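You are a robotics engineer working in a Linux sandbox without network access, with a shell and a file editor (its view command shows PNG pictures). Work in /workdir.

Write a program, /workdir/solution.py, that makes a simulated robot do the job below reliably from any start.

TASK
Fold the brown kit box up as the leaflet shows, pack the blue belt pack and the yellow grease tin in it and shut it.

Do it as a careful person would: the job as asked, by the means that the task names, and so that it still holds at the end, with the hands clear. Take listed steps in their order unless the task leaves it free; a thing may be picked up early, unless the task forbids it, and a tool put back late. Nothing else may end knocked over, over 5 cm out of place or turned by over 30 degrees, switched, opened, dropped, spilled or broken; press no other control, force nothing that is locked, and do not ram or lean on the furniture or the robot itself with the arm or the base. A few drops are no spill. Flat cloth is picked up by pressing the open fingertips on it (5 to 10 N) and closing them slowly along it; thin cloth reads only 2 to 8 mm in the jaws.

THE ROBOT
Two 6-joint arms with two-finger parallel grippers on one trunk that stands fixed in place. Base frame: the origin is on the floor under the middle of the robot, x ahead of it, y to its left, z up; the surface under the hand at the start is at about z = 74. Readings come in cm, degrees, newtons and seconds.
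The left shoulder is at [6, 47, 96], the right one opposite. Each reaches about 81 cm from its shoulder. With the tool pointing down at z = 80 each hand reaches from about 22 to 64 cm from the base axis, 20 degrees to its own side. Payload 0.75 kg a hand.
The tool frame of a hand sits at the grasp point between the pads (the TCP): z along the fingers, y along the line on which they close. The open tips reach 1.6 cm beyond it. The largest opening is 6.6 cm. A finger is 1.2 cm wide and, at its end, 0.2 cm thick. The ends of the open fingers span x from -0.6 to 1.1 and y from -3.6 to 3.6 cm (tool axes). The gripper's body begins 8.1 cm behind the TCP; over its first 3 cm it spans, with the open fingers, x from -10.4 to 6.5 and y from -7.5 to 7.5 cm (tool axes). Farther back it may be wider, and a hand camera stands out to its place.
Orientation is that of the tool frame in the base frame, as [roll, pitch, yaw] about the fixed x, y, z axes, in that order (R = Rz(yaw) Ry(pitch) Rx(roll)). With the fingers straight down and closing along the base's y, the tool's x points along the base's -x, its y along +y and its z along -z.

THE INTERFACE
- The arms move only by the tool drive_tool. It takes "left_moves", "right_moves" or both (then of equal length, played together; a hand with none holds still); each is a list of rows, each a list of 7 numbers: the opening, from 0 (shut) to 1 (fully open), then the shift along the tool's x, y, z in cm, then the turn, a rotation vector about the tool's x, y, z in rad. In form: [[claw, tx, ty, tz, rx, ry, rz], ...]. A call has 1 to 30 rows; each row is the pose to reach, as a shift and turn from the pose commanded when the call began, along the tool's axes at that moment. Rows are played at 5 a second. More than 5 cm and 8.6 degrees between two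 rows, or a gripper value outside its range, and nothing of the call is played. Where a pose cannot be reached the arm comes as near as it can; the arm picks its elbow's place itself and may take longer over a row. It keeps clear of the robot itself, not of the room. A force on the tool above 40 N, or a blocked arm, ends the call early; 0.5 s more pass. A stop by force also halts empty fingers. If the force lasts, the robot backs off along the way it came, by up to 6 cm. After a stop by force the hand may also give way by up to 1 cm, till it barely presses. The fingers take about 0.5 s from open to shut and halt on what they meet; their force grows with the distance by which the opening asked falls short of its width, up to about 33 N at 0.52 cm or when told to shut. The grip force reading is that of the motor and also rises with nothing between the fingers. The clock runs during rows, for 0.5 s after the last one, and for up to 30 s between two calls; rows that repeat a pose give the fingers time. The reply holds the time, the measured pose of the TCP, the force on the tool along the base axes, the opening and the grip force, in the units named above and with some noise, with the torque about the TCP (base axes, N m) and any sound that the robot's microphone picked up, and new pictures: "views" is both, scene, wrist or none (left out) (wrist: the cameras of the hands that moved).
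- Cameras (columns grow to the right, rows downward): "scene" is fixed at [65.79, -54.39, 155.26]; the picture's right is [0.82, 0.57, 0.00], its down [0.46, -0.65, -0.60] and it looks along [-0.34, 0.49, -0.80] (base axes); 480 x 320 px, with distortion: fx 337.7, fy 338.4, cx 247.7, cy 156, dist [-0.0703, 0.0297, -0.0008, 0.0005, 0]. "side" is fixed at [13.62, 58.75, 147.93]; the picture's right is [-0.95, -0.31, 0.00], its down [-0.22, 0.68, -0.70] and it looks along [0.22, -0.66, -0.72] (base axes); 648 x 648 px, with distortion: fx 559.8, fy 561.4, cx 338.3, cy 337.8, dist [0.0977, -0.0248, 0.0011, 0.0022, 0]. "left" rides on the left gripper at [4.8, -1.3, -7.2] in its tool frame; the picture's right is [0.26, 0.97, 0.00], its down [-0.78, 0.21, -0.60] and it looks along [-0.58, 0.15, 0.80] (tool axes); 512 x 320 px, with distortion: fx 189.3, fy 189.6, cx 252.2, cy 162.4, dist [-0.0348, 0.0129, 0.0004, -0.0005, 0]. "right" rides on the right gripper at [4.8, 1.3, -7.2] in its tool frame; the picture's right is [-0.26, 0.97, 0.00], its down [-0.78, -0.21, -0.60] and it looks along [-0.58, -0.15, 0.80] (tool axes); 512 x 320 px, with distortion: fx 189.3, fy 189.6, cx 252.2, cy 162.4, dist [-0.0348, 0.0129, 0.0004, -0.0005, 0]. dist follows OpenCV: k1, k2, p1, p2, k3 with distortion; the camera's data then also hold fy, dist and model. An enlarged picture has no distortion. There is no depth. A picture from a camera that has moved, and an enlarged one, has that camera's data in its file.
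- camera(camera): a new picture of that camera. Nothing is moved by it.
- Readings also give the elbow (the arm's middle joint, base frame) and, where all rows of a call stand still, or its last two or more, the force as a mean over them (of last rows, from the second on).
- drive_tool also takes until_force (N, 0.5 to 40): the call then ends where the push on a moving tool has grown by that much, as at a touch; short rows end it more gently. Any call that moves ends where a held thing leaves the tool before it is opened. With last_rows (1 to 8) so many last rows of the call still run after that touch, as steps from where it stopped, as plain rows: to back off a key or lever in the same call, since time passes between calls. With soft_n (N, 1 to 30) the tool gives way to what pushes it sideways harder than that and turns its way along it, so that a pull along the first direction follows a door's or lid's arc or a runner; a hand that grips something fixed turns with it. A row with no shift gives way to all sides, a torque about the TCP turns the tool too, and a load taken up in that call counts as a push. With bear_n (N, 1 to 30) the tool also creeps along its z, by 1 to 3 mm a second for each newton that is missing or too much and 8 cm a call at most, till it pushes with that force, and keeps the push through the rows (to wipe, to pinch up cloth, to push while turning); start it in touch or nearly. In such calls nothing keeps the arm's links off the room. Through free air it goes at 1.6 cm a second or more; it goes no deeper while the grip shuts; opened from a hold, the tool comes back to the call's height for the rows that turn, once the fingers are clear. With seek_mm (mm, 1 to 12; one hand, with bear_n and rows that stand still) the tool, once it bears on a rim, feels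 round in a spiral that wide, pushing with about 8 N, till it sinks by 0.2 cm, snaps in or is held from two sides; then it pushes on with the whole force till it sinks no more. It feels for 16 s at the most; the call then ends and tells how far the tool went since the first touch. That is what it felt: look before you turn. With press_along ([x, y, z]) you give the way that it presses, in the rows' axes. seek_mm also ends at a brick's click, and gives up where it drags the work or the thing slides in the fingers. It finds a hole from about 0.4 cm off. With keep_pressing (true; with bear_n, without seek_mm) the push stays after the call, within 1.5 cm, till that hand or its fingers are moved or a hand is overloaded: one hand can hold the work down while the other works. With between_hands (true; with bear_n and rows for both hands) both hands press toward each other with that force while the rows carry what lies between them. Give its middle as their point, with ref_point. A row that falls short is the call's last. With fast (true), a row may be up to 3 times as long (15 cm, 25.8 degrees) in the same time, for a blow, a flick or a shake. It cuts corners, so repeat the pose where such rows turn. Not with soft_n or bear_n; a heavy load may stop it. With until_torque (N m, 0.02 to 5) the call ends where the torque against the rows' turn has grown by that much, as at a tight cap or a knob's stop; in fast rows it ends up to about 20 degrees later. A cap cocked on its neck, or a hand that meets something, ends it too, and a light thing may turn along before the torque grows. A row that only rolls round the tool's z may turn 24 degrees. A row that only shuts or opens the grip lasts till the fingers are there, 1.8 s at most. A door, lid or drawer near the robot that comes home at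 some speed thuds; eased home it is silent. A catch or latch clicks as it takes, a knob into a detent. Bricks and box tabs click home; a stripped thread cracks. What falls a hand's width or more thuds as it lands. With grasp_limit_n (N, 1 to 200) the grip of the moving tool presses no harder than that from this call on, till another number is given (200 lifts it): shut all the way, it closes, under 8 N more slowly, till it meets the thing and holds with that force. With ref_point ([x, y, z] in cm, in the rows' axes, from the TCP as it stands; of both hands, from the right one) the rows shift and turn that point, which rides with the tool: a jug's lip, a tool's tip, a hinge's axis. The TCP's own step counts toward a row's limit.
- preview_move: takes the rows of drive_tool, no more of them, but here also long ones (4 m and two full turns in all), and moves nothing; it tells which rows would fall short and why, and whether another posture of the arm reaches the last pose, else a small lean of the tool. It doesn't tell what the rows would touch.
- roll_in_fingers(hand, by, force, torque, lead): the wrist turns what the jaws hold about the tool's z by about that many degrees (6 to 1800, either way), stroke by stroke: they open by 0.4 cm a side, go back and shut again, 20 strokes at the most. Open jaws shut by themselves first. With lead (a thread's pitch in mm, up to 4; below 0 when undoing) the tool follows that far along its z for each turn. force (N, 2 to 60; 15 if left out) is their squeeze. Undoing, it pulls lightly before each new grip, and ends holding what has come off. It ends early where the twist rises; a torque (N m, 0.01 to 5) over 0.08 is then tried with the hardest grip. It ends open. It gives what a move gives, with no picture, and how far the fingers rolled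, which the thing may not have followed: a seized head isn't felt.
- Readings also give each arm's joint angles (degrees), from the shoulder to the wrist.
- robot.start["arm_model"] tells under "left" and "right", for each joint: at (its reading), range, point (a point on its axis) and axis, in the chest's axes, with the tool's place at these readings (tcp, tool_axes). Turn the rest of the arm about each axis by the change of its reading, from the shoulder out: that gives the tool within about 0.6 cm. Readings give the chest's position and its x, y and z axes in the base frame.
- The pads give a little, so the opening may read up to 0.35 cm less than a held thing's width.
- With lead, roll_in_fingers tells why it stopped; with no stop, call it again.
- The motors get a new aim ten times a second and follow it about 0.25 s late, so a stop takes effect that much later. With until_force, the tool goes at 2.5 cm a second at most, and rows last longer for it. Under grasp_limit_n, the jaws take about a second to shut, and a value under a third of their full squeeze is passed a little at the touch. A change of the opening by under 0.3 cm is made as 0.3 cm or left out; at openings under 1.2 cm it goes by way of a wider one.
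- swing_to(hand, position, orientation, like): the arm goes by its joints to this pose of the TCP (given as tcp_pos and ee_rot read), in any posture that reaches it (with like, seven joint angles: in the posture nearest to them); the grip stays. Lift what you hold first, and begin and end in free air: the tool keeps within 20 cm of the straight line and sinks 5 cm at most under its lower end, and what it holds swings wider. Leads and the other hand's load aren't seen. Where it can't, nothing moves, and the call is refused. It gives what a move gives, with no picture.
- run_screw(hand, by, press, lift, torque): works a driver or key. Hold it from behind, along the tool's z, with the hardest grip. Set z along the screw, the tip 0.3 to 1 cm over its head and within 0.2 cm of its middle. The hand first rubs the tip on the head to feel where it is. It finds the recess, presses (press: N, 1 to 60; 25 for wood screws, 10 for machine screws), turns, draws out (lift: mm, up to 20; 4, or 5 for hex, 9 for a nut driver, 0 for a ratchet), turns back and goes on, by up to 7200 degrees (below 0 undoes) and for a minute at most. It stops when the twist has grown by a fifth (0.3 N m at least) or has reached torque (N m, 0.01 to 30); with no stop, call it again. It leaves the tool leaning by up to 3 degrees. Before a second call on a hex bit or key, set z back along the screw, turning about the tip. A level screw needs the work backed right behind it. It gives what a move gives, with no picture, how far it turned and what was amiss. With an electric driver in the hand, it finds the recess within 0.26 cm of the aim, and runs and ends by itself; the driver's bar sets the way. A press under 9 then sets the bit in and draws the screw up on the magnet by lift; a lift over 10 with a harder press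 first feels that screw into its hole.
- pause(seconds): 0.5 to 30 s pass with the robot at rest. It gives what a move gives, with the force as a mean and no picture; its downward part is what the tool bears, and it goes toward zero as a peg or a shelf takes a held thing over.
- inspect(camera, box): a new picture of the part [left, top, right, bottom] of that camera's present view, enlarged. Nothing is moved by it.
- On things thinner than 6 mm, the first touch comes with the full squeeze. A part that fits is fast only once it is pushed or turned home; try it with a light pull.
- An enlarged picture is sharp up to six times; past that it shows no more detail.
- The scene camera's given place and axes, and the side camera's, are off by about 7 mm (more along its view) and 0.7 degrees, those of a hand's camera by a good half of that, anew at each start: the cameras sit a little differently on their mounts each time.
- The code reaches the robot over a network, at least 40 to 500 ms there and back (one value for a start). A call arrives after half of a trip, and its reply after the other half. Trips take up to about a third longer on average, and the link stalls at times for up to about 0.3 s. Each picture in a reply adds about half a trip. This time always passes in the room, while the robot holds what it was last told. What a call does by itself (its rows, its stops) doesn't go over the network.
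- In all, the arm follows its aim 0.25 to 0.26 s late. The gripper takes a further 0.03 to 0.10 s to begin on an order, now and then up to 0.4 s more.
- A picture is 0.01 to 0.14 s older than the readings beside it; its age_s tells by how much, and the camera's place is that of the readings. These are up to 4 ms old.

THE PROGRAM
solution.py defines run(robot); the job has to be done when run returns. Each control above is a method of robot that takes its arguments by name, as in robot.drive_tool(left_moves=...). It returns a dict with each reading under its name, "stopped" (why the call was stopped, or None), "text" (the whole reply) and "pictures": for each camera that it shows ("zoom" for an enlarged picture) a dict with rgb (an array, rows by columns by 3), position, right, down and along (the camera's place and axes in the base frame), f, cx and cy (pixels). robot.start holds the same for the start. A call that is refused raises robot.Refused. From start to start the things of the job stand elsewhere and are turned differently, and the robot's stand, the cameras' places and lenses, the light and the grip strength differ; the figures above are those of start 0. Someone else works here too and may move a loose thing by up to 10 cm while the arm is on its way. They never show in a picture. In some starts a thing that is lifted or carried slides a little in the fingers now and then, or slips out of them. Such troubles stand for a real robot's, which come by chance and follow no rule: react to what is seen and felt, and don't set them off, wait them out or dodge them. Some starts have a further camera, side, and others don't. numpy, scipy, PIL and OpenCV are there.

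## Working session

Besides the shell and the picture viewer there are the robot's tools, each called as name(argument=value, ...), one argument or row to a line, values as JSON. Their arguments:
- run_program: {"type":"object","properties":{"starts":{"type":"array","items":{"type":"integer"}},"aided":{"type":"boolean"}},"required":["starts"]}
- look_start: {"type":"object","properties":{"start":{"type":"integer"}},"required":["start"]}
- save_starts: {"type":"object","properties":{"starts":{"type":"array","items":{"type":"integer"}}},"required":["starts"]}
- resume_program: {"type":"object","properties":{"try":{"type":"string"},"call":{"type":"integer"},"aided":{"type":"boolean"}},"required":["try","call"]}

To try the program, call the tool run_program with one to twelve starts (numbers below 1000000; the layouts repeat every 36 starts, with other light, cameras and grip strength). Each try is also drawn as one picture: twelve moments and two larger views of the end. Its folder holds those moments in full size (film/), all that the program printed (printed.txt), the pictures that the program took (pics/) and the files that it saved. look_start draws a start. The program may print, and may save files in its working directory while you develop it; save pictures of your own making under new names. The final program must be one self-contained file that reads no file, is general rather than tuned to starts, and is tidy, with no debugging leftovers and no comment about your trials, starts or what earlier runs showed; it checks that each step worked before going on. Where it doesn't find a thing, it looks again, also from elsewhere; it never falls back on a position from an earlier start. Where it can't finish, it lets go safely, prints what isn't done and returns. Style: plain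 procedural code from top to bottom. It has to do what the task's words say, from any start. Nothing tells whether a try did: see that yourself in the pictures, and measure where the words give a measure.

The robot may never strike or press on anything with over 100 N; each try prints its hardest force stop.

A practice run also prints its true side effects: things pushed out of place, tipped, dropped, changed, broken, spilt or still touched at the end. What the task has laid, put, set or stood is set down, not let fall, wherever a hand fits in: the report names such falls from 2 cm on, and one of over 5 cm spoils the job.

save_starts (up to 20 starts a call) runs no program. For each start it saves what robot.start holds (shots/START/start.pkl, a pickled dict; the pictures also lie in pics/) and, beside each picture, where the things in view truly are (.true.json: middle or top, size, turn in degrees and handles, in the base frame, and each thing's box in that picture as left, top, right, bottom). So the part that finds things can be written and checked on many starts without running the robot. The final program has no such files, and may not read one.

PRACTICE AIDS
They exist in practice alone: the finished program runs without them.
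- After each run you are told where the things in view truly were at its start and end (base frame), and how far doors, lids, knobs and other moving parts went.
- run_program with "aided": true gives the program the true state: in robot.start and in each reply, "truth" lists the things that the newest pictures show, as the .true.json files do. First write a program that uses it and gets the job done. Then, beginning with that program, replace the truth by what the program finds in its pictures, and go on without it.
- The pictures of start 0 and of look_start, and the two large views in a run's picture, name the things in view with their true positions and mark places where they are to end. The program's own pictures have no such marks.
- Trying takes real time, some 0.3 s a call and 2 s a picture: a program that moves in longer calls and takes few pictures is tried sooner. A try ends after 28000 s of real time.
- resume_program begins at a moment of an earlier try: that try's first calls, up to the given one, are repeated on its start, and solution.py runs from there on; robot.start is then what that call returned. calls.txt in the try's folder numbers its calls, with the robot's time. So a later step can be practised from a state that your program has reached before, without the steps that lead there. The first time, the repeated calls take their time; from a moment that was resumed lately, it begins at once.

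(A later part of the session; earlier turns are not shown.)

```bash
cd /workdir && cat src/j_pack.py src/k_lid.py
```

```text
# ---------------------------------------------------------------- carrying the loose things

GRIP_SKEWS = (0, 14, -14, 28, -28, 42, -42)
RELEASE = 5.9  # how far the jaws open to let a thing go


def pose_in_box(pose):
    return vec(*in_box(vec(*pose[:2], TABLE))[:2], pose[2] - now.box[2])


def grasps(thing, poses, floor, width, card):
    """Ways down to a thing that lies in one of some poses of the box frame, with the pose and the skew of each."""
    def stops(x, y, heading, skew):
        R = along_edge(rot_z(heading)[:, 1], skew, 1, 0)
        tip = vec(x, y, floor + tip_drop(R)) + 0.9 * R[:, 2] * (1, 1, 0)
        return [stop(tip + UP * height, R, width / OPENING, bends={}) for height in (8.5 - floor, 0.3)]

    headings = np.radians(np.arange(0, 360, 180 if thing.size[0] > OPENING else 20))
    options = list(product(poses, headings, GRIP_SKEWS))
    ways = bundle([(abs(skew) / 80, stops(x, y, yaw + heading, skew)) for (x, y, yaw), heading, skew in options],
                  [(raised(card),)] * 2)
    ways.poses, _, ways.skews = zip(*options)
    return ways


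def carry_job(thing, targets, floor):
    """Ways to take a thing, wherever the box may be by then, and ways to set it down in one of some poses."""
    card, others = card_points(), [other for other in now.things if other is not thing]
    picks = grasps(thing, [pose_in_box(thing.pose)], 0, OPENING, card[:0])
    picks.rated = {hand: rate(hand, picks, now.box, others) for hand in HANDS}
    puts = grasps(thing, targets, floor, RELEASE, card)
    return SimpleNamespace(name=thing.name, thing=thing, picks=picks, puts=puts, helps=[], card=card[::3], tree=raised(card))


def match_grasps(job, pose):
    """To stay level, a thing has to be taken and set down with the same skew: pair each way of setting it down
    with the best such way of taking it, with the box at a pose."""
    R, t = box_axes(pose)
    job.work = SimpleNamespace(**{**vars(job.puts), "costs": {}, "picks": {}})
    for hand, (index, costs, swept) in job.picks.rated.items():
        costs = 0.5 * costs + tightness(card_gap((swept - t) @ R, job.tree).min(1, initial=9) - 0.5, 2)
        cheapest = {job.picks.skews[index[k]]: (costs[k], job.picks.stops[index[k]]) for k in np.argsort(-costs)}
        extra, job.work.picks[hand] = zip(*(cheapest.get(skew, (np.inf, None)) for skew in job.puts.skews))
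        job.work.costs[hand] = job.puts.costs[hand] + extra


def take_aim(hand, thing, pick):
    """Look at a thing from over it with the hand that is to take it. Give the way down to where it is seen,
    or None if it is too far from where it was."""
    approach(hand, pick[0], 0)
    before = pose_in_box(thing.pose)
    look_at_thing(thing, hand)
    *shift, twist = pose_in_box(thing.pose) - before
    twist = ((twist + np.pi / 2) % np.pi - np.pi / 2) * (thing.size[0] > OPENING)
    if length(shift) > 2 or abs(twist) > 0.2:
        return None
    return [stop(s.tip + (*shift, 0), rot_z(twist) @ s.R, s.grip) for s in pick]


def carry(plan):
    """Take a thing and set it down; tell whether it stayed in the fingers till then."""
    def holding():
        return abs(jaws(hand) - (thing.size[1] - 0.2)) < 0.6

    def gripping(s, push=0):
        return stop(s.tip, s.R, 0, 0, -push * UP)

    hand, thing, put = plan.hand, plan.job.thing, plan.stops
    let_go(hand)
    retire(OTHER[hand])
    pick = take_aim(hand, thing, plan.job.work.picks[hand][plan.index])
    if not pick:
        return False
    approach(hand, pick[0], 0)
    follow(hand, pick, rest=2)
    if tip_at(hand)[2] - pick[1].tip[2] < 0.9:
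        follow(hand, [gripping(pick[1])], rest=4)
    held = holding()
    if held:
        things, now.things = now.things, [other for other in now.things if other is not thing]
        now.arm[hand].load = thing.size[0] / 2 + 1
        try:
            follow(hand, [gripping(pick[0])], 1.2, carrying=True)
            play({hand: route(hand, inverse(hand, *in_world(gripping(put[0]))[:2]), 0)}, carrying=True)
            follow(hand, [gripping(put[1], 2)], rest=2, carrying=True)
            held = holding()
        except Trouble:
            held = False
        now.things, now.arm[hand].load = things, 0
    p, R = forward(hand, now.arm[hand].q)
    height = put[0].tip[2] - tip_at(hand)[2]
    play({hand: line(hand, [(p, R, RELEASE / OPENING)])}, rest=3)
    play({hand: line(hand, [(p + UP * max(height, 0), R, RELEASE / OPENING)])}, rest=0)
    if held:
        x, y, yaw = plan.job.work.poses[plan.index]
        thing.pose = vec(*world(x, y, 0)[:2], yaw + now.box[2])
    return held


def free_places(thing, keep_clear):
    """Poses in the box frame, out of the way, where a thing can lie on the table away from some points."""
    spots = grid(range(24, 58, 2), range(-44, 1, 2), (TABLE,))
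    free = cKDTree(keep_clear[:, :2]).query(spots[:, :2])[0] > thing.size[0] / 2 + 3
    free &= (table_gap(spots) > 8) & (leaflet_gap(spots) > 9)
    for other in now.things:
        free &= thing_gap(other, spots) > (9 if other is not thing else 1)
    spots = sorted(spots[free], key=lambda spot: -length(spot[:2] - (32, 0)))
    return [pose_in_box(vec(x, y, yaw)) for x, y, _ in spots[:24:3] for yaw in np.radians((0, 45, 90, 135))]


def set_aside(thing, keep_clear):
    """Put a thing on a free place of the table; tell whether that worked."""
    for _ in range(4):
        places = free_places(thing, keep_clear)
        plan = places and choose(carry_job(thing, places, 0), now.box, now.things)
        if not (plan and plan.hand):
            return False
        if carry(plan):
            return True
    return False


def top_of(thing, pose):
    """Points over a thing's top, as it lies in the box in some pose."""
    spots = grid(*(np.linspace(-side / 2, side / 2, int(side) + 2) for side in thing.size[:2]), (CARD + thing.size[2],))
    if thing.size[0] < OPENING:
        spots = spots[length(spots[:, :2]) < thing.size[0] / 2 + 0.15]
    return spots @ rot_z(pose[2]).T + (*pose[:2], 0)


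def draw_free(thing):
    """Press on a thing that can't be grasped where it lies, and draw it along the table to where it can."""
    def cost_after(shift):
        R, t = box_axes()
        tops = np.array([top_of(thing, start + share * shift) for share in np.linspace(0, 1, 8)])
        gaps = [cKDTree(card[:, :2]).query(tops[..., :2])[0], leaflet_gap(tops @ R.T + t), table_gap(tops @ R.T + t)]
        gaps = np.min(gaps + [thing_gap(other, tops @ R.T + t) for other in others], (0, 2))
        picks = grasps(thing, [start + shift], 0, OPENING, card)
        costs = np.concatenate([rate(hand, picks, now.box, others)[1] for hand in HANDS])
        return costs.min(initial=np.inf) + 4 / (1 + gaps[-1]) if gaps.min() > min(gaps[0] - 0.3, 1.5) else np.inf

    def stops(shift, ahead, R):
        place, steeper = vec(*start[:2], thing.size[2]) + ahead * unit(shift), frame(R[:, 2] - 0.3 * UP, R[:, 1])
        return [stop(tip + UP * tip_drop(A), A, 0, 0, -4 * UP, {}) for tip, A in ((place, R), (place + shift, steeper))]

    start, card, others = pose_in_box(thing.pose), card_points(), [other for other in now.things if other is not thing]
    shifts = [far * rot_z(heading)[0] for far in (6, 10, 14) for heading in np.radians(np.arange(0, 360, 30))]
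    easiest = sorted(zip(map(cost_after, shifts), shifts), key=lambda option: option[0])[:10]
    ways = [(cost + ahead, stops(shift, ahead, R))
            for (cost, shift), ahead, R in product(easiest, (0, 0.8), attitudes((0, 25, 42, 52), 8))]
    job = SimpleNamespace(name="draw", work=bundle(ways, [(raised(card),)] * 2), helps=[], card=card)
    plan = choose(job, now.box, others)
    if plan.hand:
        let_go(plan.hand)
        retire(OTHER[plan.hand])
        if touch_down(plan.hand, plan.stops[0]):
            follow(plan.hand, plan.stops, rest=2)
            thing.pose = vec(*world(*plan.stops[1].tip)[:2], thing.pose[2])
        let_go(plan.hand)
        look_at_thing(thing, plan.hand)
        look_at_box()


def pack_job(name, state):
    """A thing goes into the left or the right half of the box, as far as can be from what is there already."""
    def gap(pose):
        return min([cdist(top_of(thing, pose), top).min() for top in now.packed] + [1.5])

    thing = next(thing for thing in now.things if thing.name == name)
    poses = [vec(x, 0.4, np.pi / 2) for x in (3.6, -3.6) + (5, -5) * len(now.packed)]
    return carry_job(thing, [pose for pose in poses if gap(pose) == max(map(gap, poses))], CARD)


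def pack(plan):
    """Carry a thing into the box; it is packed if it is then seen there, clear of where the wings and the flap go."""
    thing = plan.job.thing
    carry(plan)
    look_at_thing(thing, plan.hand)
    look_at_box()
    top = top_of(thing, pose_in_box(thing.pose))
    if np.abs(top[:, 0]).max() < 8.6 and np.abs(top[:, 1] - 0.7).max() < 7:
        now.packed.append(top)
        now.things = [other for other in now.things if other is not thing]

# ---------------------------------------------------------------- shutting the lid

LIFTED = 13  # from this angle of the back wall on, the fingers fit under the lid
SPRUNG = {"back": 50, "lid": 50}  # how a lid stands that has sprung open again
SWING = ((14, 0), (22, 2), (30, 5), (42, 7), (54, 8), (66, 9), (78, 10),
         (90, 11))  # the back wall's and the lid's creases on the way over
TUCK = ((62, 124), (66, 126), (70, 126), (74, 124), (78, 118))  # the lid's and the flap's creases on the way in
PUSHED_AT = 2.3  # how far from its fold the flap is pushed


def hoist_stops(skew, side, follows):
    """Pinch the flap and lift the flat lid by it till the back wall's crease gives; then let it down again.
    The less the hand's lean follows the lid, the more the flap is bent back."""
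    def at(angle, width, rise=0, pull=0, checked=False):
        lean = 15 - follows * angle
        tip = vec(0, 7.65, CARD / 2) + 19.6 * spoke(BACK, angle) + (1.9 + rise) * spoke(BACK, 90 - lean)
        return stop(tip, along_edge(BACK, skew, side, lean), width / OPENING, 0, pull * spoke(BACK, angle),
                    {"back": angle, "flap": 90 - lean - angle} if checked else None)

    return ([at(0, 5.5, 3.8), at(0, 5.5, checked=True), at(0, 0)]
            + [at(a, 0, 0, 2, a == 75) for a in np.linspace(12, 75, 7)]
            + [at(a, 0) for a in (62, 49, 36, 23)] + [at(20, 3), at(20, 3, 4.5)])


def under_lid(R, back, lid):
    """Shut fingers behind the lid, some way down from the flap's fold. While the lid is flatter than
    the fingers lean, it is their side that carries the fold."""
    A, t = placements({**now.angles, "back": back, "lid": lid})["lid"]
    if back + lid < 63:
        tip = A @ vec(0, 27.36, 0) + t + 0.3 * BACK + 4.2 * turn(vec(np.radians(21), 0, 0)) @ R[:, 2]
    else:
        tip = A @ vec(0, 23.16, -0.25) + t
    return stop(tip, R, 0, 0, lid / 11 * spoke(BACK, back + lid + 90), {"back": back, "lid": lid} if lid in (8, 10) else None)


def over_hinge(skew, side, lid, force=2.5):
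    """Open fingers astride the lid's crease. One stands behind the back wall, since a push on the flap would
    slide the box away; the hand rocks round it, so that the other one lowers the lid."""
    R, corner = along_edge(BACK, skew, side, 93.5 - 0.9 * lid), 0.62 * abs(np.sin(np.radians(skew)))
    tip = vec(0, 7.95, 4.3) + corner * spoke(BACK, lid) - side * OPENING * R[:, 1]
    return stop(tip, R, 1, -side, -force * spoke(BACK, lid), {"back": 90, "lid": lid} if lid in (50, 78) else None)


def lid_stops(state, skew, side, follows):
    """Once the lid stays up a little, the fingers get under it, swing it over and press it down. If it has sprung
    open again, its wings would catch on the ears, so then it is the back wall that they push."""
    R = along_edge(BACK, skew, side, 48)
    if state["lid"] < 42:
        swing = [under_lid(R, *angles) for angles in SWING if sum(angles) > state["back"] + state["lid"] - 40]
        swing += [stop((0, 7, 9.6), R, 1, -side, -2 * BACK)]
    else:
        swing = [stop((0, 12, 3.4), R, 0), stop((0, 8, 4.9), R, 0, 0, -3 * BACK)]
    return ((hoist_stops(skew, side, follows) if state["back"] < LIFTED else [])
            + [stop(swing[0].tip + 7 * BACK, R, 0, bends={"back": max(20, state["back"])})] + swing
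            + [over_hinge(skew, side, lid) for lid in (50, *dict(TUCK))] + [over_hinge(skew, side, 90, 4)])


def on_flap(R, lid, flap, depth, off=0, bends=None):
    """Shut fingers that push on the flap's outer face, or stay off it by so much."""
    A, t = placements({**now.angles, "back": 90, "lid": lid, "flap": flap})["flap"]
    tip = A @ vec(0, 27.25 + depth, 0) + t - (tip_drop(A.T @ R) + off) * A[:, 2]
    return stop(tip, R, 0, 0, A[:, 2] * max(flap - 70, 0) / 12, bends)


def guide_stops(skew, side, lean):
    """The other hand holds the box by its front wall, with the fingertips across it so that they stay out of its
    seams. Then it goes round the flap's edge, and pushes on the flap's face so that it passes behind that wall."""
    R = along_edge(-BACK, skew, side, lean) @ rot_z(np.pi / 2)
    return ([stop((0, -6.9, 5.6 + tip_drop(R)), R, 0, 0, (0, 4, -15), {})]
            + [stop((0, y, z), R, 0) for y, z in ((-7.1, 6.5), (-7.8, 7.2), (-11.5, 7.6))]
            + [stop((0, -12, 15), R, 0, bends={}), on_flap(R, *TUCK[0], PUSHED_AT, bends={})])


def lid_job(name, state):
    ways = [(abs(skew) / 40 + 2 - 3 * follows, lid_stops(state, skew, side, follows))
            for skew, side, follows in product(SKEWS[:5], (1, -1), (0.66, 0.5, 0.35))]
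    holds = [(abs(skew) / 60 + (lean < 45) * 0.1, guide_stops(skew, side, lean))
             for skew, side, lean in product(SKEWS[:7], (1, -1), (38, 46))]
    job = make_job(name, ways, holds, state)
    job.helps[0][0].costs = dict.fromkeys(HANDS, vec(*(cost for cost, _ in holds)))  # these fingers are meant to touch
    return job


def hoist_lid(hand, stops):
    """Lift the flat lid by its flap, if the pads feel that, and see how the lid stands afterwards."""
    approach(hand, stops[0], 0.1)
    follow(hand, stops[:3], rest=3)
    if jaws(hand) > 0.08:
        follow(hand, stops[3:], 1.0, rest=0)
        now.angles["back"] = 20
    else:
        follow(hand, stops[1::-1], rest=0)
    look_at_box("back")


def tuck_flap(hand, lowering, steering):
    """Push the flap in and lower the lid, both hands in step. Each new try pushes at another place.
    The box is held till the lid is so low that its spring can't shoot the box away."""
    guide, R, depth = OTHER[hand], steering[0].R, PUSHED_AT + (0.6, 0, -0.5)[len(now.failed) % 3]
    lid, most = TUCK[0]
    follow(hand, lowering[:2], 0.5)
    now.arm[guide].hold = None
    arc = [on_flap(R, lid, flap, depth, 1.5 * (flap < 25)) for flap in np.linspace(20, most, 8)]
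    follow(guide, steering[1:5] + arc, 0.7, rest=0)
    for low, (lid, flap) in zip(lowering[2:], TUCK[1:]):
        push = on_flap(R, lid, flap, min(depth, PUSHED_AT) if lid > 70 else depth)
        play({hand: line(hand, [in_world(low)], 0.15), guide: line(guide, [in_world(push)], 0.4)})
        push_home(hand, low, 10, 0.25)
    follow(guide, [stop(push.tip + (0, -7.5, 0.3), R, 0)], 0.5)


def shut_lid(plan):
    """Swing the lid over, steer its flap in and press it down, and see whether it stays shut."""
    hand, guide, stops, last = plan.hand, OTHER[plan.hand], plan.stops, plan.stops[-1]
    if now.angles["back"] < LIFTED:
        for name in WINGS:
            look_at_box(name)
        if still_open(WINGS):
            return
        hoist_lid(hand, stops[:16])
        stops = stops[16:]
    if now.angles["back"] < LIFTED or not now.arm[guide].hold:
        return
    approach(hand, stops[0], 0.5)
    follow(hand, stops[:-7], 1.0, rest=0)
    now.angles.update(SPRUNG)
    tuck_flap(hand, stops[-7:-1], plan.helps[0])
    follow(hand, [last], 0.2, rest=2)
    push_home(hand, last, 10, 0.1)
    down, flap, place = tip_at(hand, last.side)[2] < last.tip[2] + 0.6, now.angles["flap"], now.box
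    follow(hand, [stop(last.tip + (0, y, z), last.R, 1, last.side) for y, z in ((0.8, 0.8), (2, 6), (12, 12))], 0.7)
    retire(guide)
    retire(hand)
    look_at_box("lid")
    if now.angles["back"] > 82 and now.angles["lid"] <= 84:  # look again, from where a small gap would show
        now.angles["lid"] = 90
        look_at_box("lid")
    now.shut = down and now.angles["lid"] > 84 and now.angles["back"] > 82 and length((now.box - place) * SPAN) < 6
    now.angles["flap"] = 90 if now.shut else min(flap, now.angles["flap"])
```

```bash
cd /workdir && cat src/f_look.py
```

```text
# ---------------------------------------------------------------- choosing where to look from

def attitudes(tilts, spins):
    """The tool's axes for fingers that lean from straight down by some angles, every way round."""
    return np.array([turn(np.radians(tilt) * rot_z(heading)[0]) @ DOWN @ rot_z(spin) for tilt in tilts
                     for heading in np.linspace(0, 2 * np.pi, 1 + tilt // 3, endpoint=False)
                     for spin in np.linspace(0, 2 * np.pi, spins, endpoint=False)])


VIEWING = attitudes((0, 14, 28), 10)


def vantages(hand, eyes):
    """For each of some places, the postures in free air that put a hand's camera there."""
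    card = raised(card_points())
    for eye in eyes:
        q = inverse(hand, eye - VIEWING @ now.arm[hand].camera.at, VIEWING)
        q = q[np.isfinite(joint_cost(q))]
        q = q[free_gap(hand, q, 1, card) > 3] if len(q) else q
        if len(q):
            yield eye, q


def shown(hand, eye, q, points):
    """Which points a hand's camera would show from each of some postures."""
    other = now.arm[OTHER[hand]]
    pixels = project(now.arm[hand].camera.cam, (points - eye) @ camera_pose(hand, q)[1])
    clear = cv2.erode(past_fingers(hand, OPENING), np.ones((15, 15)))
    return sample(clear, pixels, 0) * in_sight(eye, points, balls(OTHER[hand], other.q, other.grip))


def telling_spots(eye, name, angle):
    """The spots on the table that would look different from an eye if a crease had another angle."""
    differing = silhouette(eye, now.angles, 0.7) != silhouette(eye, {**now.angles, name: angle}, 0.7)
    return np.argwhere(differing.T[..., None]) * 0.7 - (REACH, REACH, 0)


def box_views(hand, name=None):
    """Postures for a look at the box, and how well each would tell its pose and the angle of one crease."""
    R, t = box_axes()
    qs, merits = [np.zeros((0, 6))], [np.zeros(0)]
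    for eye, q in vantages(hand, grid(range(-12, 13, 6), range(-14, 29, 7), (25, 33)) @ R.T + t):
        _, _, points, out = outline(in_box(eye), now.angles)
        seen = shown(hand, eye, q, points @ R.T + t)
        pulls = np.c_[out, (points[:, 0] * out[:, 1] - points[:, 1] * out[:, 0]) / 12]
        pulls *= (np.where(points[:, 2] < 1, 25, 12) / length(points - in_box(eye)))[:, None]
        merit = np.log(np.linalg.eigvalsh(np.einsum("vp,pi,pj->vij", seen, pulls, pulls))[:, 0] + 0.1)
        if name:
            angle = now.angles[name]
            areas = [shown(hand, eye, q, telling_spots(in_box(eye), name, other) @ R.T + t).sum(1) / 2
                     for other in ((angle - 15, 0) if angle > 15 else (angle + 20, angle + 60))]
            merit += 1.5 * np.log(0.5 + np.min(areas, 0).clip(0, 15))
        qs.append(q)
        merits.append(merit - 0.5 * joint_cost(q))
    return np.vstack(qs), np.concatenate(merits)


def thing_views(hand, thing):
    """Postures for a look at a loose thing, the better the closer, and the less the arm has to change."""
    centre = vec(*thing.pose[:2], TABLE + 1)
    ring = centre + grid((-1, 0, 1), (-1, 0, 1), (0,)) * (thing.size / 2 + 1) @ rot_z(thing.pose[2]).T
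    qs, merits = [np.zeros((0, 6))], [np.zeros(0)]
    for eye, q in vantages(hand, centre + grid(range(-12, 13, 4), range(-12, 13, 4), (17, 22, 28))):
        awkward = length(eye - centre) / 5 + 0.5 * joint_cost(q) + length(q - now.arm[hand].q)
        qs.append(q)
        merits.append(2 * shown(hand, eye, q, ring).sum(1) - awkward)
    return np.vstack(qs), np.concatenate(merits)


def pictures_from(views, count):
    """Take pictures from the best of some postures of either hand, each time from somewhere else."""
    views = {hand: (q, merits - 0.25 * length(q - now.arm[hand].q)) for hand, (q, merits) in views.items() if len(q)}
    for _ in range(count if views else 0):
        hand = max(views, key=lambda h: views[h][1].max())
        q, merits = views[hand]
        card = raised(card_points())
        best = np.argsort(-merits)[:60]
        best = best[free_gap(hand, q[best], 1, card) > 2]
        if len(best):
            travel(hand, q[best[0]], 1, rest=3)
            yield shoot(hand)
        merits -= 3 * np.exp(-length(q - now.arm[hand].q) / 0.5) + (len(best) == 0)


# ---------------------------------------------------------------- keeping track of the work

def free_hands():
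    return [hand for hand in HANDS if not now.arm[hand].hold]


def read_box(shot, name, margin):
    """Update the box's pose and creases from a picture, if it bears them out. A named crease may be far
    from what is expected, and has to be told by some margin."""
    before, better_by = (now.box, now.angles), margin
    for far in (3, 12):
        now.box, expected = search(shot, now.box, far, [{**now.angles, **shape} for shape in rough_shapes(name)])
        for _ in range(2 if name else 1):
            if name:
                shape, better_by = guess_shape(shot, name, expected)
                now.angles = {**now.angles, **shape}
            loose = [crease for crease, angle in now.angles.items() if angle != 0 and crease not in now.locked]
            fit = fit_outline(shot, now.box, (1, 1, 0.15, 0.25, 0.25, 3), loose)
            now.box = pose_of(fit)
        if fit.share > 0.7 and fit.count > 35 and better_by >= margin:
            now.angles = {crease: min(angle, 100) for crease, angle in fit.angles.items()}
            for thing in now.things:
                seen = spot_thing(shot, thing.name)
                if seen and length(seen.pose[:2] - thing.pose[:2]) > 2:
                    thing.pose = seen.pose
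            return True
        now.box, now.angles = before
    return False


def look_at_box(name=None):
    """See where the box is and how it is folded: from more places if need be, and at last all over the table."""
    for count, margin, lost in ((2, 5, False), (3, 4, False), (4, -np.inf, False), (3, -np.inf, True)):
        if lost:
            find_blank(list(look_round(0)))
        views = {hand: box_views(hand, name) for hand in free_hands()}
        if any(read_box(shot, name, margin) for shot in pictures_from(views, count)):
            return
        for hand in HANDS:
            retire(hand)
    raise Trouble("the box can't be made out")


def look_at_thing(thing, hand):
    """See where a loose thing is: with one hand from close by, or else in a new look round."""
    def find(shots):
        for shot in shots:
            seen = spot_thing(shot, thing.name)
            if seen:
                thing.pose = seen.pose
                return True
        return False

    for _ in range(2):
        expected = thing.pose
        close = pictures_from({hand: thing_views(hand, thing)}, 3)
        if not (find(close) or find(look_round(0)) or find(look_round(1))):
            raise Trouble("the %s can't be found" % thing.name)
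        if length(thing.pose[:2] - expected[:2]) < 3:
            return


# ---------------------------------------------------------------- the first look round

def look_round(attempt):
    """Pictures of the whole table from high over it."""
    for hand in HANDS:
        let_go(hand)
        travel(hand, rest_joints(hand, z=107), 1)
    for hand in HANDS[::-1]:
        s, aside = SIGN[hand], (0, 7, -7)[attempt]
        for x, y, tilt, heading, spin in ((26, 28, 0, 0, 0), (35, 27, 18, 0, -25), (30, 14, 32, 0, 0),
                                          (34, 6, 15, 40, 10), (28, 10, 0, 0, 40)):
            R = turn(np.radians(tilt) * rot_z(np.radians(s * heading - 90))[:, 0]) @ DOWN @ rot_z(np.radians(s * spin))
            travel(hand, inverse(hand, vec(x + abs(aside) / 2, -s * (y + aside), 109), R), 1, rest=3)
            yield shoot(hand)
        travel(hand, rest_joints(hand, z=107), 1)


def fit_blank(shots, pose, far):
    fits = [fit_outline(shot, search(shot, pose, far, [now.angles])[0] if far else pose, (2, 2, 1.5, 3, 3, 3))
            for shot in shots]
    return [fit for fit in fits if fit.share > 0.75 and fit.count > 45]


def find_blank(shots):
    """Find the blank anywhere in reach, and which of its ends is the lid."""
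    middle, turns = vec(38, 5, 0), np.radians(np.arange(0, 360, 5))
    scores = sum(maximum_filter(score, (3, 5, 5), mode=("wrap", "nearest", "nearest")) + 0.2 * score
                 for score in (matches(shot, middle, turns, 26, now.angles) for shot in shots))
    first = best_match(scores, middle, turns)
    second = best_match(scores * (np.cos(middle[2] + turns - first[2]) < -0.9)[:, None, None], middle, turns)
    now.box, fits = max(((pose, fit_blank(shots, pose, 6)) for pose in (first, second)),
                        key=lambda found: sum(fit.count for fit in found[1]))
    return fits


def calibrate(fits):
    """Find the joints' offsets, the cameras' true places and the blank's pose that agree with all pictures."""
    seen = []
    for fit in fits:
        eye, axes = viewpoint(fit.shot)
        lever = np.eye(6)
        lever[:3, 3:] = np.radians(np.cross((eye - fit.origin) @ fit.axes, np.eye(3)).T)
        spread = np.linalg.inv(fit.information) + lever @ np.diag(np.repeat((0.05, 0.15), 3) ** 2) @ lever.T
        seen.append((fit.shot, (fit.origin - eye) @ axes, axes.T @ fit.axes, np.linalg.inv(np.linalg.cholesky(spread))))
    doubt = np.tile(np.r_[np.radians(np.full(6, 2)), 0.25, 0.25, 0.7, np.radians(np.full(3, 0.4))], 2)

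    def misses(x):
        R, t = box_axes(now.box + x[24:])
        errors = dict(zip(HANDS, (x[:24] * doubt).reshape(2, 12)))
        rows = [x[:24]]
        for shot, origin, blank, weight in seen:
            eye, axes = camera_pose(shot.hand, shot.q + errors[shot.hand][:6], errors[shot.hand][6:])
            rows.append(weight @ np.r_[(eye + axes @ origin - t) @ R, np.degrees(rotvec_of(R.T @ axes @ blank))])
        return np.concatenate(rows)

    x = least_squares(misses, least_squares(misses, np.zeros(27)).x, loss="soft_l1", f_scale=2).x
    now.box = now.box + x[24:]
    for hand, error in zip(HANDS, (x[:24] * doubt).reshape(2, 12)):
        arm = now.arm[hand]
        arm.q = arm.q + error[:6] - arm.offset
        arm.offset, arm.camera.error = error[:6], error[6:]


def close_pictures(hand, taken):
    """Pictures of the blank from postures that differ as much as can be."""
    q, merits = box_views(hand)
    q = q[merits > merits.max() - 1.3] if len(q) else q
    chosen = [shot.q for shot in taken if shot.hand == hand] + [now.arm[hand].q]
    for _ in range(6 if len(q) else 0):
        chosen.append(q[cdist(q * (2, 2, 2, 1, 1.5, 0.7), np.array(chosen) * (2, 2, 2, 1, 1.5, 0.7)).min(1).argmax()])
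    left, shots = chosen[-6:], []
    while left:
        travel(hand, left.pop(np.argmin(length(np.array(left) - now.arm[hand].q))), 1, rest=3)
        shots.append(shoot(hand))
    retire(hand)
    return shots


def survey():
    """Find the blank, the leaflet, the table's edge and the two things, and calibrate the arms on the blank."""
    for attempt in range(3):
        shots = list(look_round(attempt))
        fits = find_blank(shots)
        if {fit.shot.hand for fit in fits} != set(HANDS):
            continue
        calibrate(fits)
        now.leaflet = find_leaflet(shots, 2.5)
        for hand in HANDS:
            shots += close_pictures(hand, shots)
        calibrate(fit_blank(shots, now.box, 3))
        fits = fit_blank(shots, now.box, 0)
        if len(fits) < 12 or max(length(fit.origin - box_axes()[1]) for fit in fits) > 1.5:
            continue
        calibrate(fits)
        now.leaflet = None
        sightings = [[seen for seen in (spot_thing(shot, name) for shot in shots) if seen] for name in SIZES]
        if all(sightings):
            now.things = [min(seen, key=lambda thing: thing.slant) for seen in sightings]
            now.leaflet = find_leaflet(shots, 0.6)
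            now.table = find_table(shots)
            return
    raise Trouble("the blank and the things to pack can't be made out")
```

```bash
cd /workdir && cat src/e_see.py
```

```text
# ---------------------------------------------------------------- pictures

def project(cam, points):
    """Pixels of points that are given in the camera's axes."""
    z = np.maximum(points[..., 2], 0.01)
    x, y = points[..., 0] / z, points[..., 1] / z
    k1, k2, p1, p2, k3 = cam["dist"]
    r2 = np.minimum(x * x + y * y, 3)
    k = 1 + r2 * (k1 + r2 * (k2 + r2 * k3))
    return np.stack([cam["f"] * (x * k + 2 * p1 * x * y + p2 * (r2 + 2 * x * x)) + cam["cx"],
                     cam["fy"] * (y * k + p1 * (r2 + 2 * y * y) + 2 * p2 * x * y) + cam["cy"]], -1)


def sample(image, pixels, order=1):
    return map_coordinates(image, [pixels[..., 1], pixels[..., 0]], order=order)


def given_pose(cam):
    return vec(*cam["position"]), np.column_stack([cam["right"], cam["down"], cam["along"]])


def note_camera(hand, cam):
    """Keep a hand camera's lens and its given place on the tool."""
    p, R = forward(hand, read_joints(hand))
    eye, axes = given_pose(cam)
    now.arm[hand].camera = SimpleNamespace(cam=cam, at=(eye - p) @ R, axes=R.T @ axes, error=np.zeros(6))


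def camera_pose(hand, q, error=None):
    camera = now.arm[hand].camera
    error = camera.error if error is None else error
    p, R = forward(hand, q)
    return p + R @ (camera.at + camera.axes @ error[:3]), R @ (camera.axes @ turn(error[3:]))


def past_fingers(hand, width):
    """Which pixels of a hand's camera look past its own fingers."""
    camera = now.arm[hand].camera
    clear = np.zeros(camera.cam["rgb"].shape[:2], np.uint8)
    clear[2:-2, 2:-2] = 1
    finger = np.vstack([grid((-0.9, 1.4), (-0.3, 0.6), (1.9,)), grid((-2.6, 2.6), (-0.3, 3.5), (-4.5,))])
    for side in (1, -1):
        pixels = project(camera.cam, ((finger + (0, width / 2, 0)) * (1, side, 1) - camera.at) @ camera.axes)
        cv2.fillConvexPoly(clear, cv2.convexHull(pixels.astype(np.int32)), 0)
    return clear


def develop(hand, cam):
    """A hand camera's picture in white balance, with how the arms stood when it was taken."""
    rgb = cv2.GaussianBlur(cam["rgb"].astype(np.float32), (0, 0), 0.7) + 8
    tint = np.log(rgb / rgb[..., 1:2])
    grey = (rgb[..., 1] > 55) & (np.abs(tint[..., 0] - tint[..., 2]) < 0.3)
    if grey.any():
        rgb /= np.exp(np.median(tint[grey], axis=0))
    camera, other = now.arm[hand].camera, now.arm[OTHER[hand]]
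    eye, axes = given_pose(cam)
    R = axes @ camera.axes.T
    return SimpleNamespace(hand=hand, cam=cam, q=inverse(hand, eye - R @ camera.at, R), rgb=rgb,
                           warmth=np.log(rgb[..., 0] / rgb[..., 2]), brown=rgb[..., 0] - rgb[..., 2],
                           clear=past_fingers(hand, jaws(hand)) * (rgb.max(-1) > 34),
                           beside=balls(OTHER[hand], other.q, other.grip))


def shoot(hand):
    return develop(hand, now.robot.camera(camera=hand)["pictures"][hand])


def viewpoint(shot):
    return camera_pose(shot.hand, shot.q + now.arm[shot.hand].offset)


def pixels_of(shot, points):
    eye, axes = viewpoint(shot)
    return project(shot.cam, (points - eye) @ axes)


def in_sight(eye, points, beside):
    """Which points are hidden neither by the other arm, nor by the robot's plate, nor by the leaflet."""
    rays = points - eye
    along = np.maximum(unit(rays) @ (beside - eye).T, 0)
    free = (length(beside - eye) ** 2 - along ** 2 > (RADII + 1) ** 2).all(-1)
    free &= (eye[0] + rays[..., 0] * (PLATE[1] - eye[2]) / rays[..., 2] > PLATE[0]) | (points[..., 2] > PLATE[1])
    return free & np.all([leaflet_gap(eye + k * rays) > 0 for k in (0.7, 0.85, 1)], 0)


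def cardness(shot, pixels):
    """From -1 where a picture is grey to 1 where it has the colour of card; 0 where it doesn't tell."""
    return sample(np.clip((shot.warmth - 0.22) / 0.12, -1, 1) * shot.clear, pixels)


# ---------------------------------------------------------------- seeing the box

REACH = 45  # outlines are drawn this far from the box's middle


def make_rim():
    """Points along the panels' edges: their panel, and their place on both faces, twice a little apart."""
    names, points = [], []
    for name, panel in PANELS.items():
        for a, b in zip(panel.outline, np.roll(panel.outline, -1, 0)):
            for t in np.arange(0.35, length(b - a) - 0.25, 0.5):
                p, ahead = a + unit(b - a) * t, a + unit(b - a) * (t + 0.05)
                if not (p[1] < -18.8 and 3.1 < abs(p[0]) < 7.1):  # the tabs stand out here
                    names.append(list(PANELS).index(name))
                    points.append([(*spot, z) for z in (0, CARD) for spot in (p, ahead)])
    return np.array(names), np.array(points)


RIM_PANEL, RIM = make_rim()


def folded(panels, points, angles):
    turns, shifts = (np.array(column)[panels] for column in zip(*placements(angles).values()))
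    return points @ np.swapaxes(turns, 1, 2) + shifts[:, None]


def shadow(eye, points):
    """The places on the table that lie behind points, seen from an eye; all in the box frame."""
    return eye[:2] + (points[..., :2] - eye[:2]) * eye[2] / np.maximum(eye[2] - points[..., 2:], 3)


def silhouette(eye, angles, cell):
    """A map of the table in the box frame, with 1 where the card hides it from an eye."""
    mask = np.zeros((int(2 * REACH / cell) + 1,) * 2, np.uint8)
    for name, (A, b) in placements(angles).items():
        corners = np.array([(*spot, z) for spot in PANELS[name].outline for z in (0, CARD)]) @ A.T + b
        cv2.fillConvexPoly(mask, cv2.convexHull((16 * (shadow(eye, corners) + REACH) / cell).astype(np.int32)), 1, 8, 4)
    return mask


def outline(eye, angles):
    """The rim points that an eye sees against the table: panel, place when flat, place now, and the way out."""
    placed = folded(RIM_PANEL, RIM, angles)
    spots, mask = shadow(eye, placed), silhouette(eye, angles, 0.1)
    across = unit((spots[:, 1] - spots[:, 0]) @ vec(0, 1, -1, 0).reshape(2, 2) + 1e-9)
    found = []
    for out in (across, -across):
        face = 2 * (np.sum((spots[:, 2] - spots[:, 0]) * out, -1) > 0)
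        each = np.arange(len(face))
        covered = [sample(mask, (spots[each, face] + d * out + REACH) / 0.1, 0) for d in (-0.7, -0.2, 0.2, 0.6, 1.1)]
        keep = (np.transpose(covered) == (1, 1, 0, 0, 0)).all(-1)
        found.append([column[keep] for column in (RIM_PANEL, RIM[each, face], placed[each, face], out)])
    return [np.concatenate(column) for column in zip(*found)]


def ground(shot, pose, cell, reach=REACH):
    """What a picture says of card on the table round a pose, as a map."""
    R, t = box_axes(pose)
    steps = np.arange(int(2 * reach / cell) + 1) * cell - reach
    points = grid(steps, steps, (0,))[:, (1, 0, 2)] @ R.T + t
    told = cardness(shot, pixels_of(shot, points)) * in_sight(viewpoint(shot)[0], points, shot.beside)
    return told.reshape(len(steps), -1).astype(np.float32)


def matches(shot, pose, turns, far, angles):
    """How well the card's silhouette fits a picture for some turns, and shifts in cm up to far, from a pose."""
    told = ground(shot, (*pose[:2], 0), 1, REACH + far)
    scores = []
    for yaw in pose[2] + turns:
        R, t = box_axes((*pose[:2], yaw))
        mask = silhouette((viewpoint(shot)[0] - t) @ R, angles, 0.25).astype(np.float32)
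        mask = cv2.warpAffine(mask, cv2.getRotationMatrix2D((4 * REACH,) * 2, -np.degrees(yaw), 1), mask.shape)
        mask = cv2.blur(2 * mask - cv2.dilate(mask, np.ones((21, 21))), (4, 4))[::4, ::4]
        scores.append(cv2.matchTemplate(told, np.ascontiguousarray(mask), cv2.TM_CCORR))
    return np.array(scores)


def best_match(scores, pose, turns):
    k, row, column = np.unravel_index(scores.argmax(), scores.shape)
    far = scores.shape[1] // 2
    return pose + (column - far, row - far, turns[k])


def search(shot, pose, far, outcomes):
    """The pose near a given one, and the one of some sets of creases, with which the card fits a picture best."""
    turns = np.radians(np.arange(-4, 5) * far / 3)
    scores, angles = max(((matches(shot, pose, turns, far, angles), angles) for angles in outcomes),
                         key=lambda found: found[0].max())
    return best_match(scores, pose, turns), angles


def lid_shapes(*grids):
    return [dict(zip(("back", "lid", "flap"), shape)) for ranges in grids for shape in grid(*ranges)]


def rough_shapes(name):
    """The lid may end in ways that have little in common: shut, stuck in the box, sprung up or fallen back."""
    if name != "lid":
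        return [{}]
    return lid_shapes(((90,), (90, 70), (90,)), ((50,), (35, 50), (10, 60)), ((0, 20), (20, 45), (60,)))


def shapes(name):
    """The angles that a crease may have, together with those of the creases that bend along with it."""
    if name in ("front", "top"):
        return [rolled(*angles) for angles in grid(range(0, 91, 6), range(0, 181, 10))]
    if name == "back":
        return [{"back": back, "lid": lid} for back, lid in grid(range(0, 61, 6), range(0, 61, 6))]
    if name == "lid":
        return lid_shapes(((90,), range(54, 91, 6), (60, 90)), (range(0, 67, 6), range(6, 67, 6), (0, 30, 60)))
    if name in SIDES:  # creasing a side levers its ears back
        return [{name: angle, **ears_of(name, ears)} for angle, ears in grid(range(0, 101, 4), range(0, -51, -10))]
    return [{name: angle} for angle in np.arange(-52.0 if name in EARS else 0.0, 112, 4)]


def guess_shape(shot, name, expected):
    """The shape in which the silhouette fits a picture best (in doubt, the one that is expected),
    and by how many square cm it fits better than with the first crease at quite another angle."""
    told, eye, options = ground(shot, now.box, 0.3), in_box(viewpoint(shot)[0]), shapes(name)
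    angles, expected = np.array([list(shape.values()) for shape in options]), [expected[key] for key in options[0]]
    scores = 0.3 ** 2 * vec(*(np.sum(told * silhouette(eye, {**now.angles, **shape}, 0.3)) for shape in options))
    best = np.argmax(scores - np.abs(angles - expected) @ (0.04, 0.1, 0.1)[:len(expected)])
    rivals = (np.abs(angles[:, 0] - angles[best, 0]) > 25) & (angles[:, 0] <= max(expected[0], 50))
    return options[best], scores[best] - scores[rivals].max(initial=-np.inf)


def find_edges(shot, pixels, normals, reach):
    """The nearest fall from brown to grey across each of some places in a picture, and whether there is one."""
    steps = np.arange(-reach - 1, reach + 1.01, 0.5)
    lines = pixels[:, None] + normals[:, None] * steps[:, None]
    profile = sample(shot.brown, lines)
    fall = profile[:, :-4] - profile[:, 4:]
    inside, outside = (cardness(shot, lines[:, 2:-2] + d * normals[:, None]) for d in (-2.5, 3))
    best = np.clip((fall * (inside > 0) * (outside < 0)).argmax(1), 1, fall.shape[1] - 2)
    before, peak, after = (fall[np.arange(len(best)), best + k] for k in (-1, 0, 1))
    fine = np.clip((before - after) / (2 * (before - 2 * peak + after) - 1e-6), -1, 1)
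    edges = pixels + normals * (steps[best + 2] + fine / 2)[:, None]
    return edges, (peak > 5) & (cardness(shot, edges - 2.5 * normals) > 0) & (cardness(shot, edges + 3 * normals) < 0)


def fit_outline(shot, pose, doubt, loose=()):
    """Lay the card's outline on the edges in a picture, by a small motion of it and by bending loose creases."""
    R, t = box_axes(pose)
    eye, axes = viewpoint(shot)
    doubt = np.r_[doubt, np.full(len(loose), 4.0)]

    def bent(x):
        return {**now.angles, **{name: now.angles[name] + change for name, change in zip(loose, x[6:])}}

    def pixels(x, points):
        return project(shot.cam, ((points @ turn(np.radians(x[3:6])).T + x[:3]) @ R.T + t - eye) @ axes)

    def misses(x):
        at = pixels(x, folded(panels[good], flat[good, None], bent(x))[:, 0])
        return np.r_[np.sum((at - edges[good]) * normals[good], -1), x / doubt]

    x = np.zeros(len(doubt))
    for reach in (12, 7, 4, 2.5):
        local_eye = ((eye - t) @ R - x[:3]) @ turn(np.radians(x[3:6]))
        panels, flat, points, out = outline(local_eye, bent(x))
        behind = shadow(local_eye, points)
        at, ahead = (pixels(x, np.c_[behind + d, np.zeros(len(out))]) for d in (0, out[:, ::-1] * (-0.05, 0.05)))
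        normals = unit((ahead - at)[:, ::-1] * (1, -1) + 1e-9)
        normals *= np.sign(np.sum(normals * (pixels(x, np.c_[behind + 0.1 * out, np.zeros(len(out))]) - at), -1))[:, None]
        shown = sample(shot.clear, at + 4 * normals, 0) * sample(shot.clear, at - 3 * normals, 0) > 0
        shown &= in_sight(eye, points @ R.T + t, shot.beside)
        edges, good = find_edges(shot, at, normals, reach)
        good &= shown
        fit = least_squares(misses, x, loss="cauchy", f_scale=max(0.5, reach / 4), x_scale=doubt, xtol=1e-3, ftol=1e-4)
        x = fit.x
    close = np.abs(fit.fun[:-len(x)]) < 1.2
    return SimpleNamespace(shot=shot, axes=R @ turn(np.radians(x[3:6])), origin=t + R @ x[:3], angles=bent(x),
                           information=fit.jac.T @ fit.jac, count=close.sum(), share=close.sum() / (shown.sum() + 5),
                           panels=panels[good][close])


def pose_of(fit):
    """Where on the table a fitted outline lies."""
    yaw = np.arctan2(-fit.axes[0, 1], fit.axes[1, 1])
    return vec(*fit.origin[:2], now.box[2] + (yaw - now.box[2] + np.pi) % (2 * np.pi) - np.pi)


# ---------------------------------------------------------------- seeing the leaflet and the loose things

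SIZES = {"belt pack": vec(10, 4.8, 2), "grease tin": vec(4.7, 4.7, 2)}


def find_leaflet(shots, doubt):
    """Find the leaflet by its print: three rows of three brown drawings with white between them."""
    def slope(yaw):
        return rot_z(yaw) @ turn((np.radians(63), 0, 0))

    drawings = (grid((-13.3, 0, 13.3), (4.7, 13.9, 22.8), (0,))[:, None] + grid((-1.3, 1.3), (-1, 1), (0,)))
    white = np.vstack([grid((-19.7, -6.7, 6.7, 19.7), np.linspace(1.5, 26, 7), (0,)),
                       grid((-16, -11, -3, 3, 11, 16), (9.3, 18.4), (0,))])
    spots = np.vstack([drawings.reshape(-1, 3), white])
    signs = np.where(np.arange(len(spots)) < 36, 1, -1)

    def scores(poses):
        points = np.c_[poses[:, :2], np.full(len(poses), TABLE)][:, None] + spots @ np.swapaxes(slope(poses[:, 2]), 1, 2)
        told = np.array([cardness(shot, pixels_of(shot, points)) for shot in shots])
        return (told.sum(0) / (np.abs(told).sum(0) + 0.5)) @ signs / len(spots)

    poses = grid(np.arange(36, 80, 2.0), np.arange(-30, 54, 2.0), np.radians(np.arange(-126, -20, 7)))
    for size in (1, 0.4, 0):
        merit = scores(poses)
        best = poses[np.argsort(-merit)[:8]]
        poses = (best[:, None] + size * grid(*[np.linspace(-1.4, 1.4, 5)] * 2, np.radians(np.linspace(-4, 4, 5))))
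        poses = poses.reshape(-1, 3)
    x, y, yaw = best.mean(0)
    return SimpleNamespace(foot=vec(x, y, TABLE), axes=slope(yaw), doubt=doubt)


def spot_thing(shot, name):
    """The pose of the belt pack or the grease tin where a picture shows all of it, else None."""
    red, green, blue = np.moveaxis(shot.rgb, -1, 0)
    tinted = (blue > 1.45 * red) & (blue > 1.2 * green) if name == "belt pack" else (green > 2.2 * blue) & (red > green)
    mask = cv2.morphologyEx((tinted * shot.clear).astype(np.uint8), cv2.MORPH_CLOSE, np.ones((3, 3)))
    (eye, axes), cam, size = viewpoint(shot), shot.cam, SIZES[name]
    lens = vec(cam["f"], 0, cam["cx"], 0, cam["fy"], cam["cy"], 0, 0, 1).reshape(3, 3)
    fingers = 1 - past_fingers(shot.hand, OPENING)
    for contour in sorted(cv2.findContours(mask, cv2.RETR_EXTERNAL, cv2.CHAIN_APPROX_NONE)[0], key=len)[:-6:-1]:
        hull = cv2.convexHull(contour)[:, 0]
        rays = np.c_[cv2.undistortPoints(hull[:, None].astype(float), lens, vec(*cam["dist"]))[:, 0], np.ones(len(hull))]
        rays = rays @ axes.T
        if len(contour) < 30 or rays[:, 2].max() > -0.3 or sample(cv2.dilate(fingers, np.ones((5, 5))), hull, 0).any():
            continue
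        points = eye + rays * (TABLE + size[2] / 2 - eye[2]) / rays[:, 2:]
        centre, sides, angle = cv2.minAreaRect(points[:, :2].astype(np.float32))
        excess = np.sort(sides)[::-1] - size[:2]
        if excess.min() > -0.9 and excess.max() < 2.2 and in_sight(eye, points, shot.beside).all():
            return SimpleNamespace(name=name, size=size, pose=vec(*centre, np.radians(angle + 90 * (sides[0] < sides[1]))),
                                   slant=length(eye[:2] - centre) / (eye[2] - TABLE))
    return None


def find_steps(shots, heading, inward, across):
    """Straight steps in brightness that all pictures put in the same place of the table's plane, among some
    distances along a heading: how strong the strongest is, and the distances of the strong ones."""
    points = (grid(inward, across, (TABLE,)) @ rot_z(heading).T).reshape(len(inward), -1, 3)
    total, count = 0, 0
    for shot in shots:
        pixels = pixels_of(shot, points)
        grey = (cardness(shot, pixels) < -0.5) & in_sight(viewpoint(shot)[0], points - (2.5, 0, 0), shot.beside)
        light = np.log(sample(shot.rgb[..., 1], pixels) + 1)
        both = grey[:-4] & grey[4:]
        total, count = total + both * np.clip(light[4:] - light[:-4], -0.2, 0.2), count + both
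    strength = np.abs(total / (count + 1)).sum(1) / ((count > 0).sum(1) + 8)
    return strength.max(), inward[2:-2][strength >= 0.65 * strength.max()]


def find_table(shots):
    """The table's near edge, which may lie behind the robot's shadow, and its right one."""
    def edges(heading):
        ahead, left = (lying @ rot_z(heading))[:, :2].T
        near = find_steps(shots, heading, ahead.min() + np.arange(-24, 7, 0.3), left.mean() + np.arange(-45, 25, 2))
        right = find_steps(shots, heading + np.pi / 2, left.min() + np.arange(-36, -3, 0.3), np.arange(-25, 7) - ahead.mean())
        return near[0] + right[0], heading, near[1].min() + 0.5, right[1].max()

    R, t = box_axes()
    lying = np.vstack([card_points() @ R.T + t] + [vec(*thing.pose[:2], TABLE) for thing in now.things])
    facing = np.arctan2(*now.leaflet.axes[1::-1, 1])
    _, heading, *corner = max(map(edges, facing + np.radians(np.arange(-18, 19, 1.5))))
    return SimpleNamespace(inward=rot_z(heading)[:, :2], corner=vec(*corner))
```

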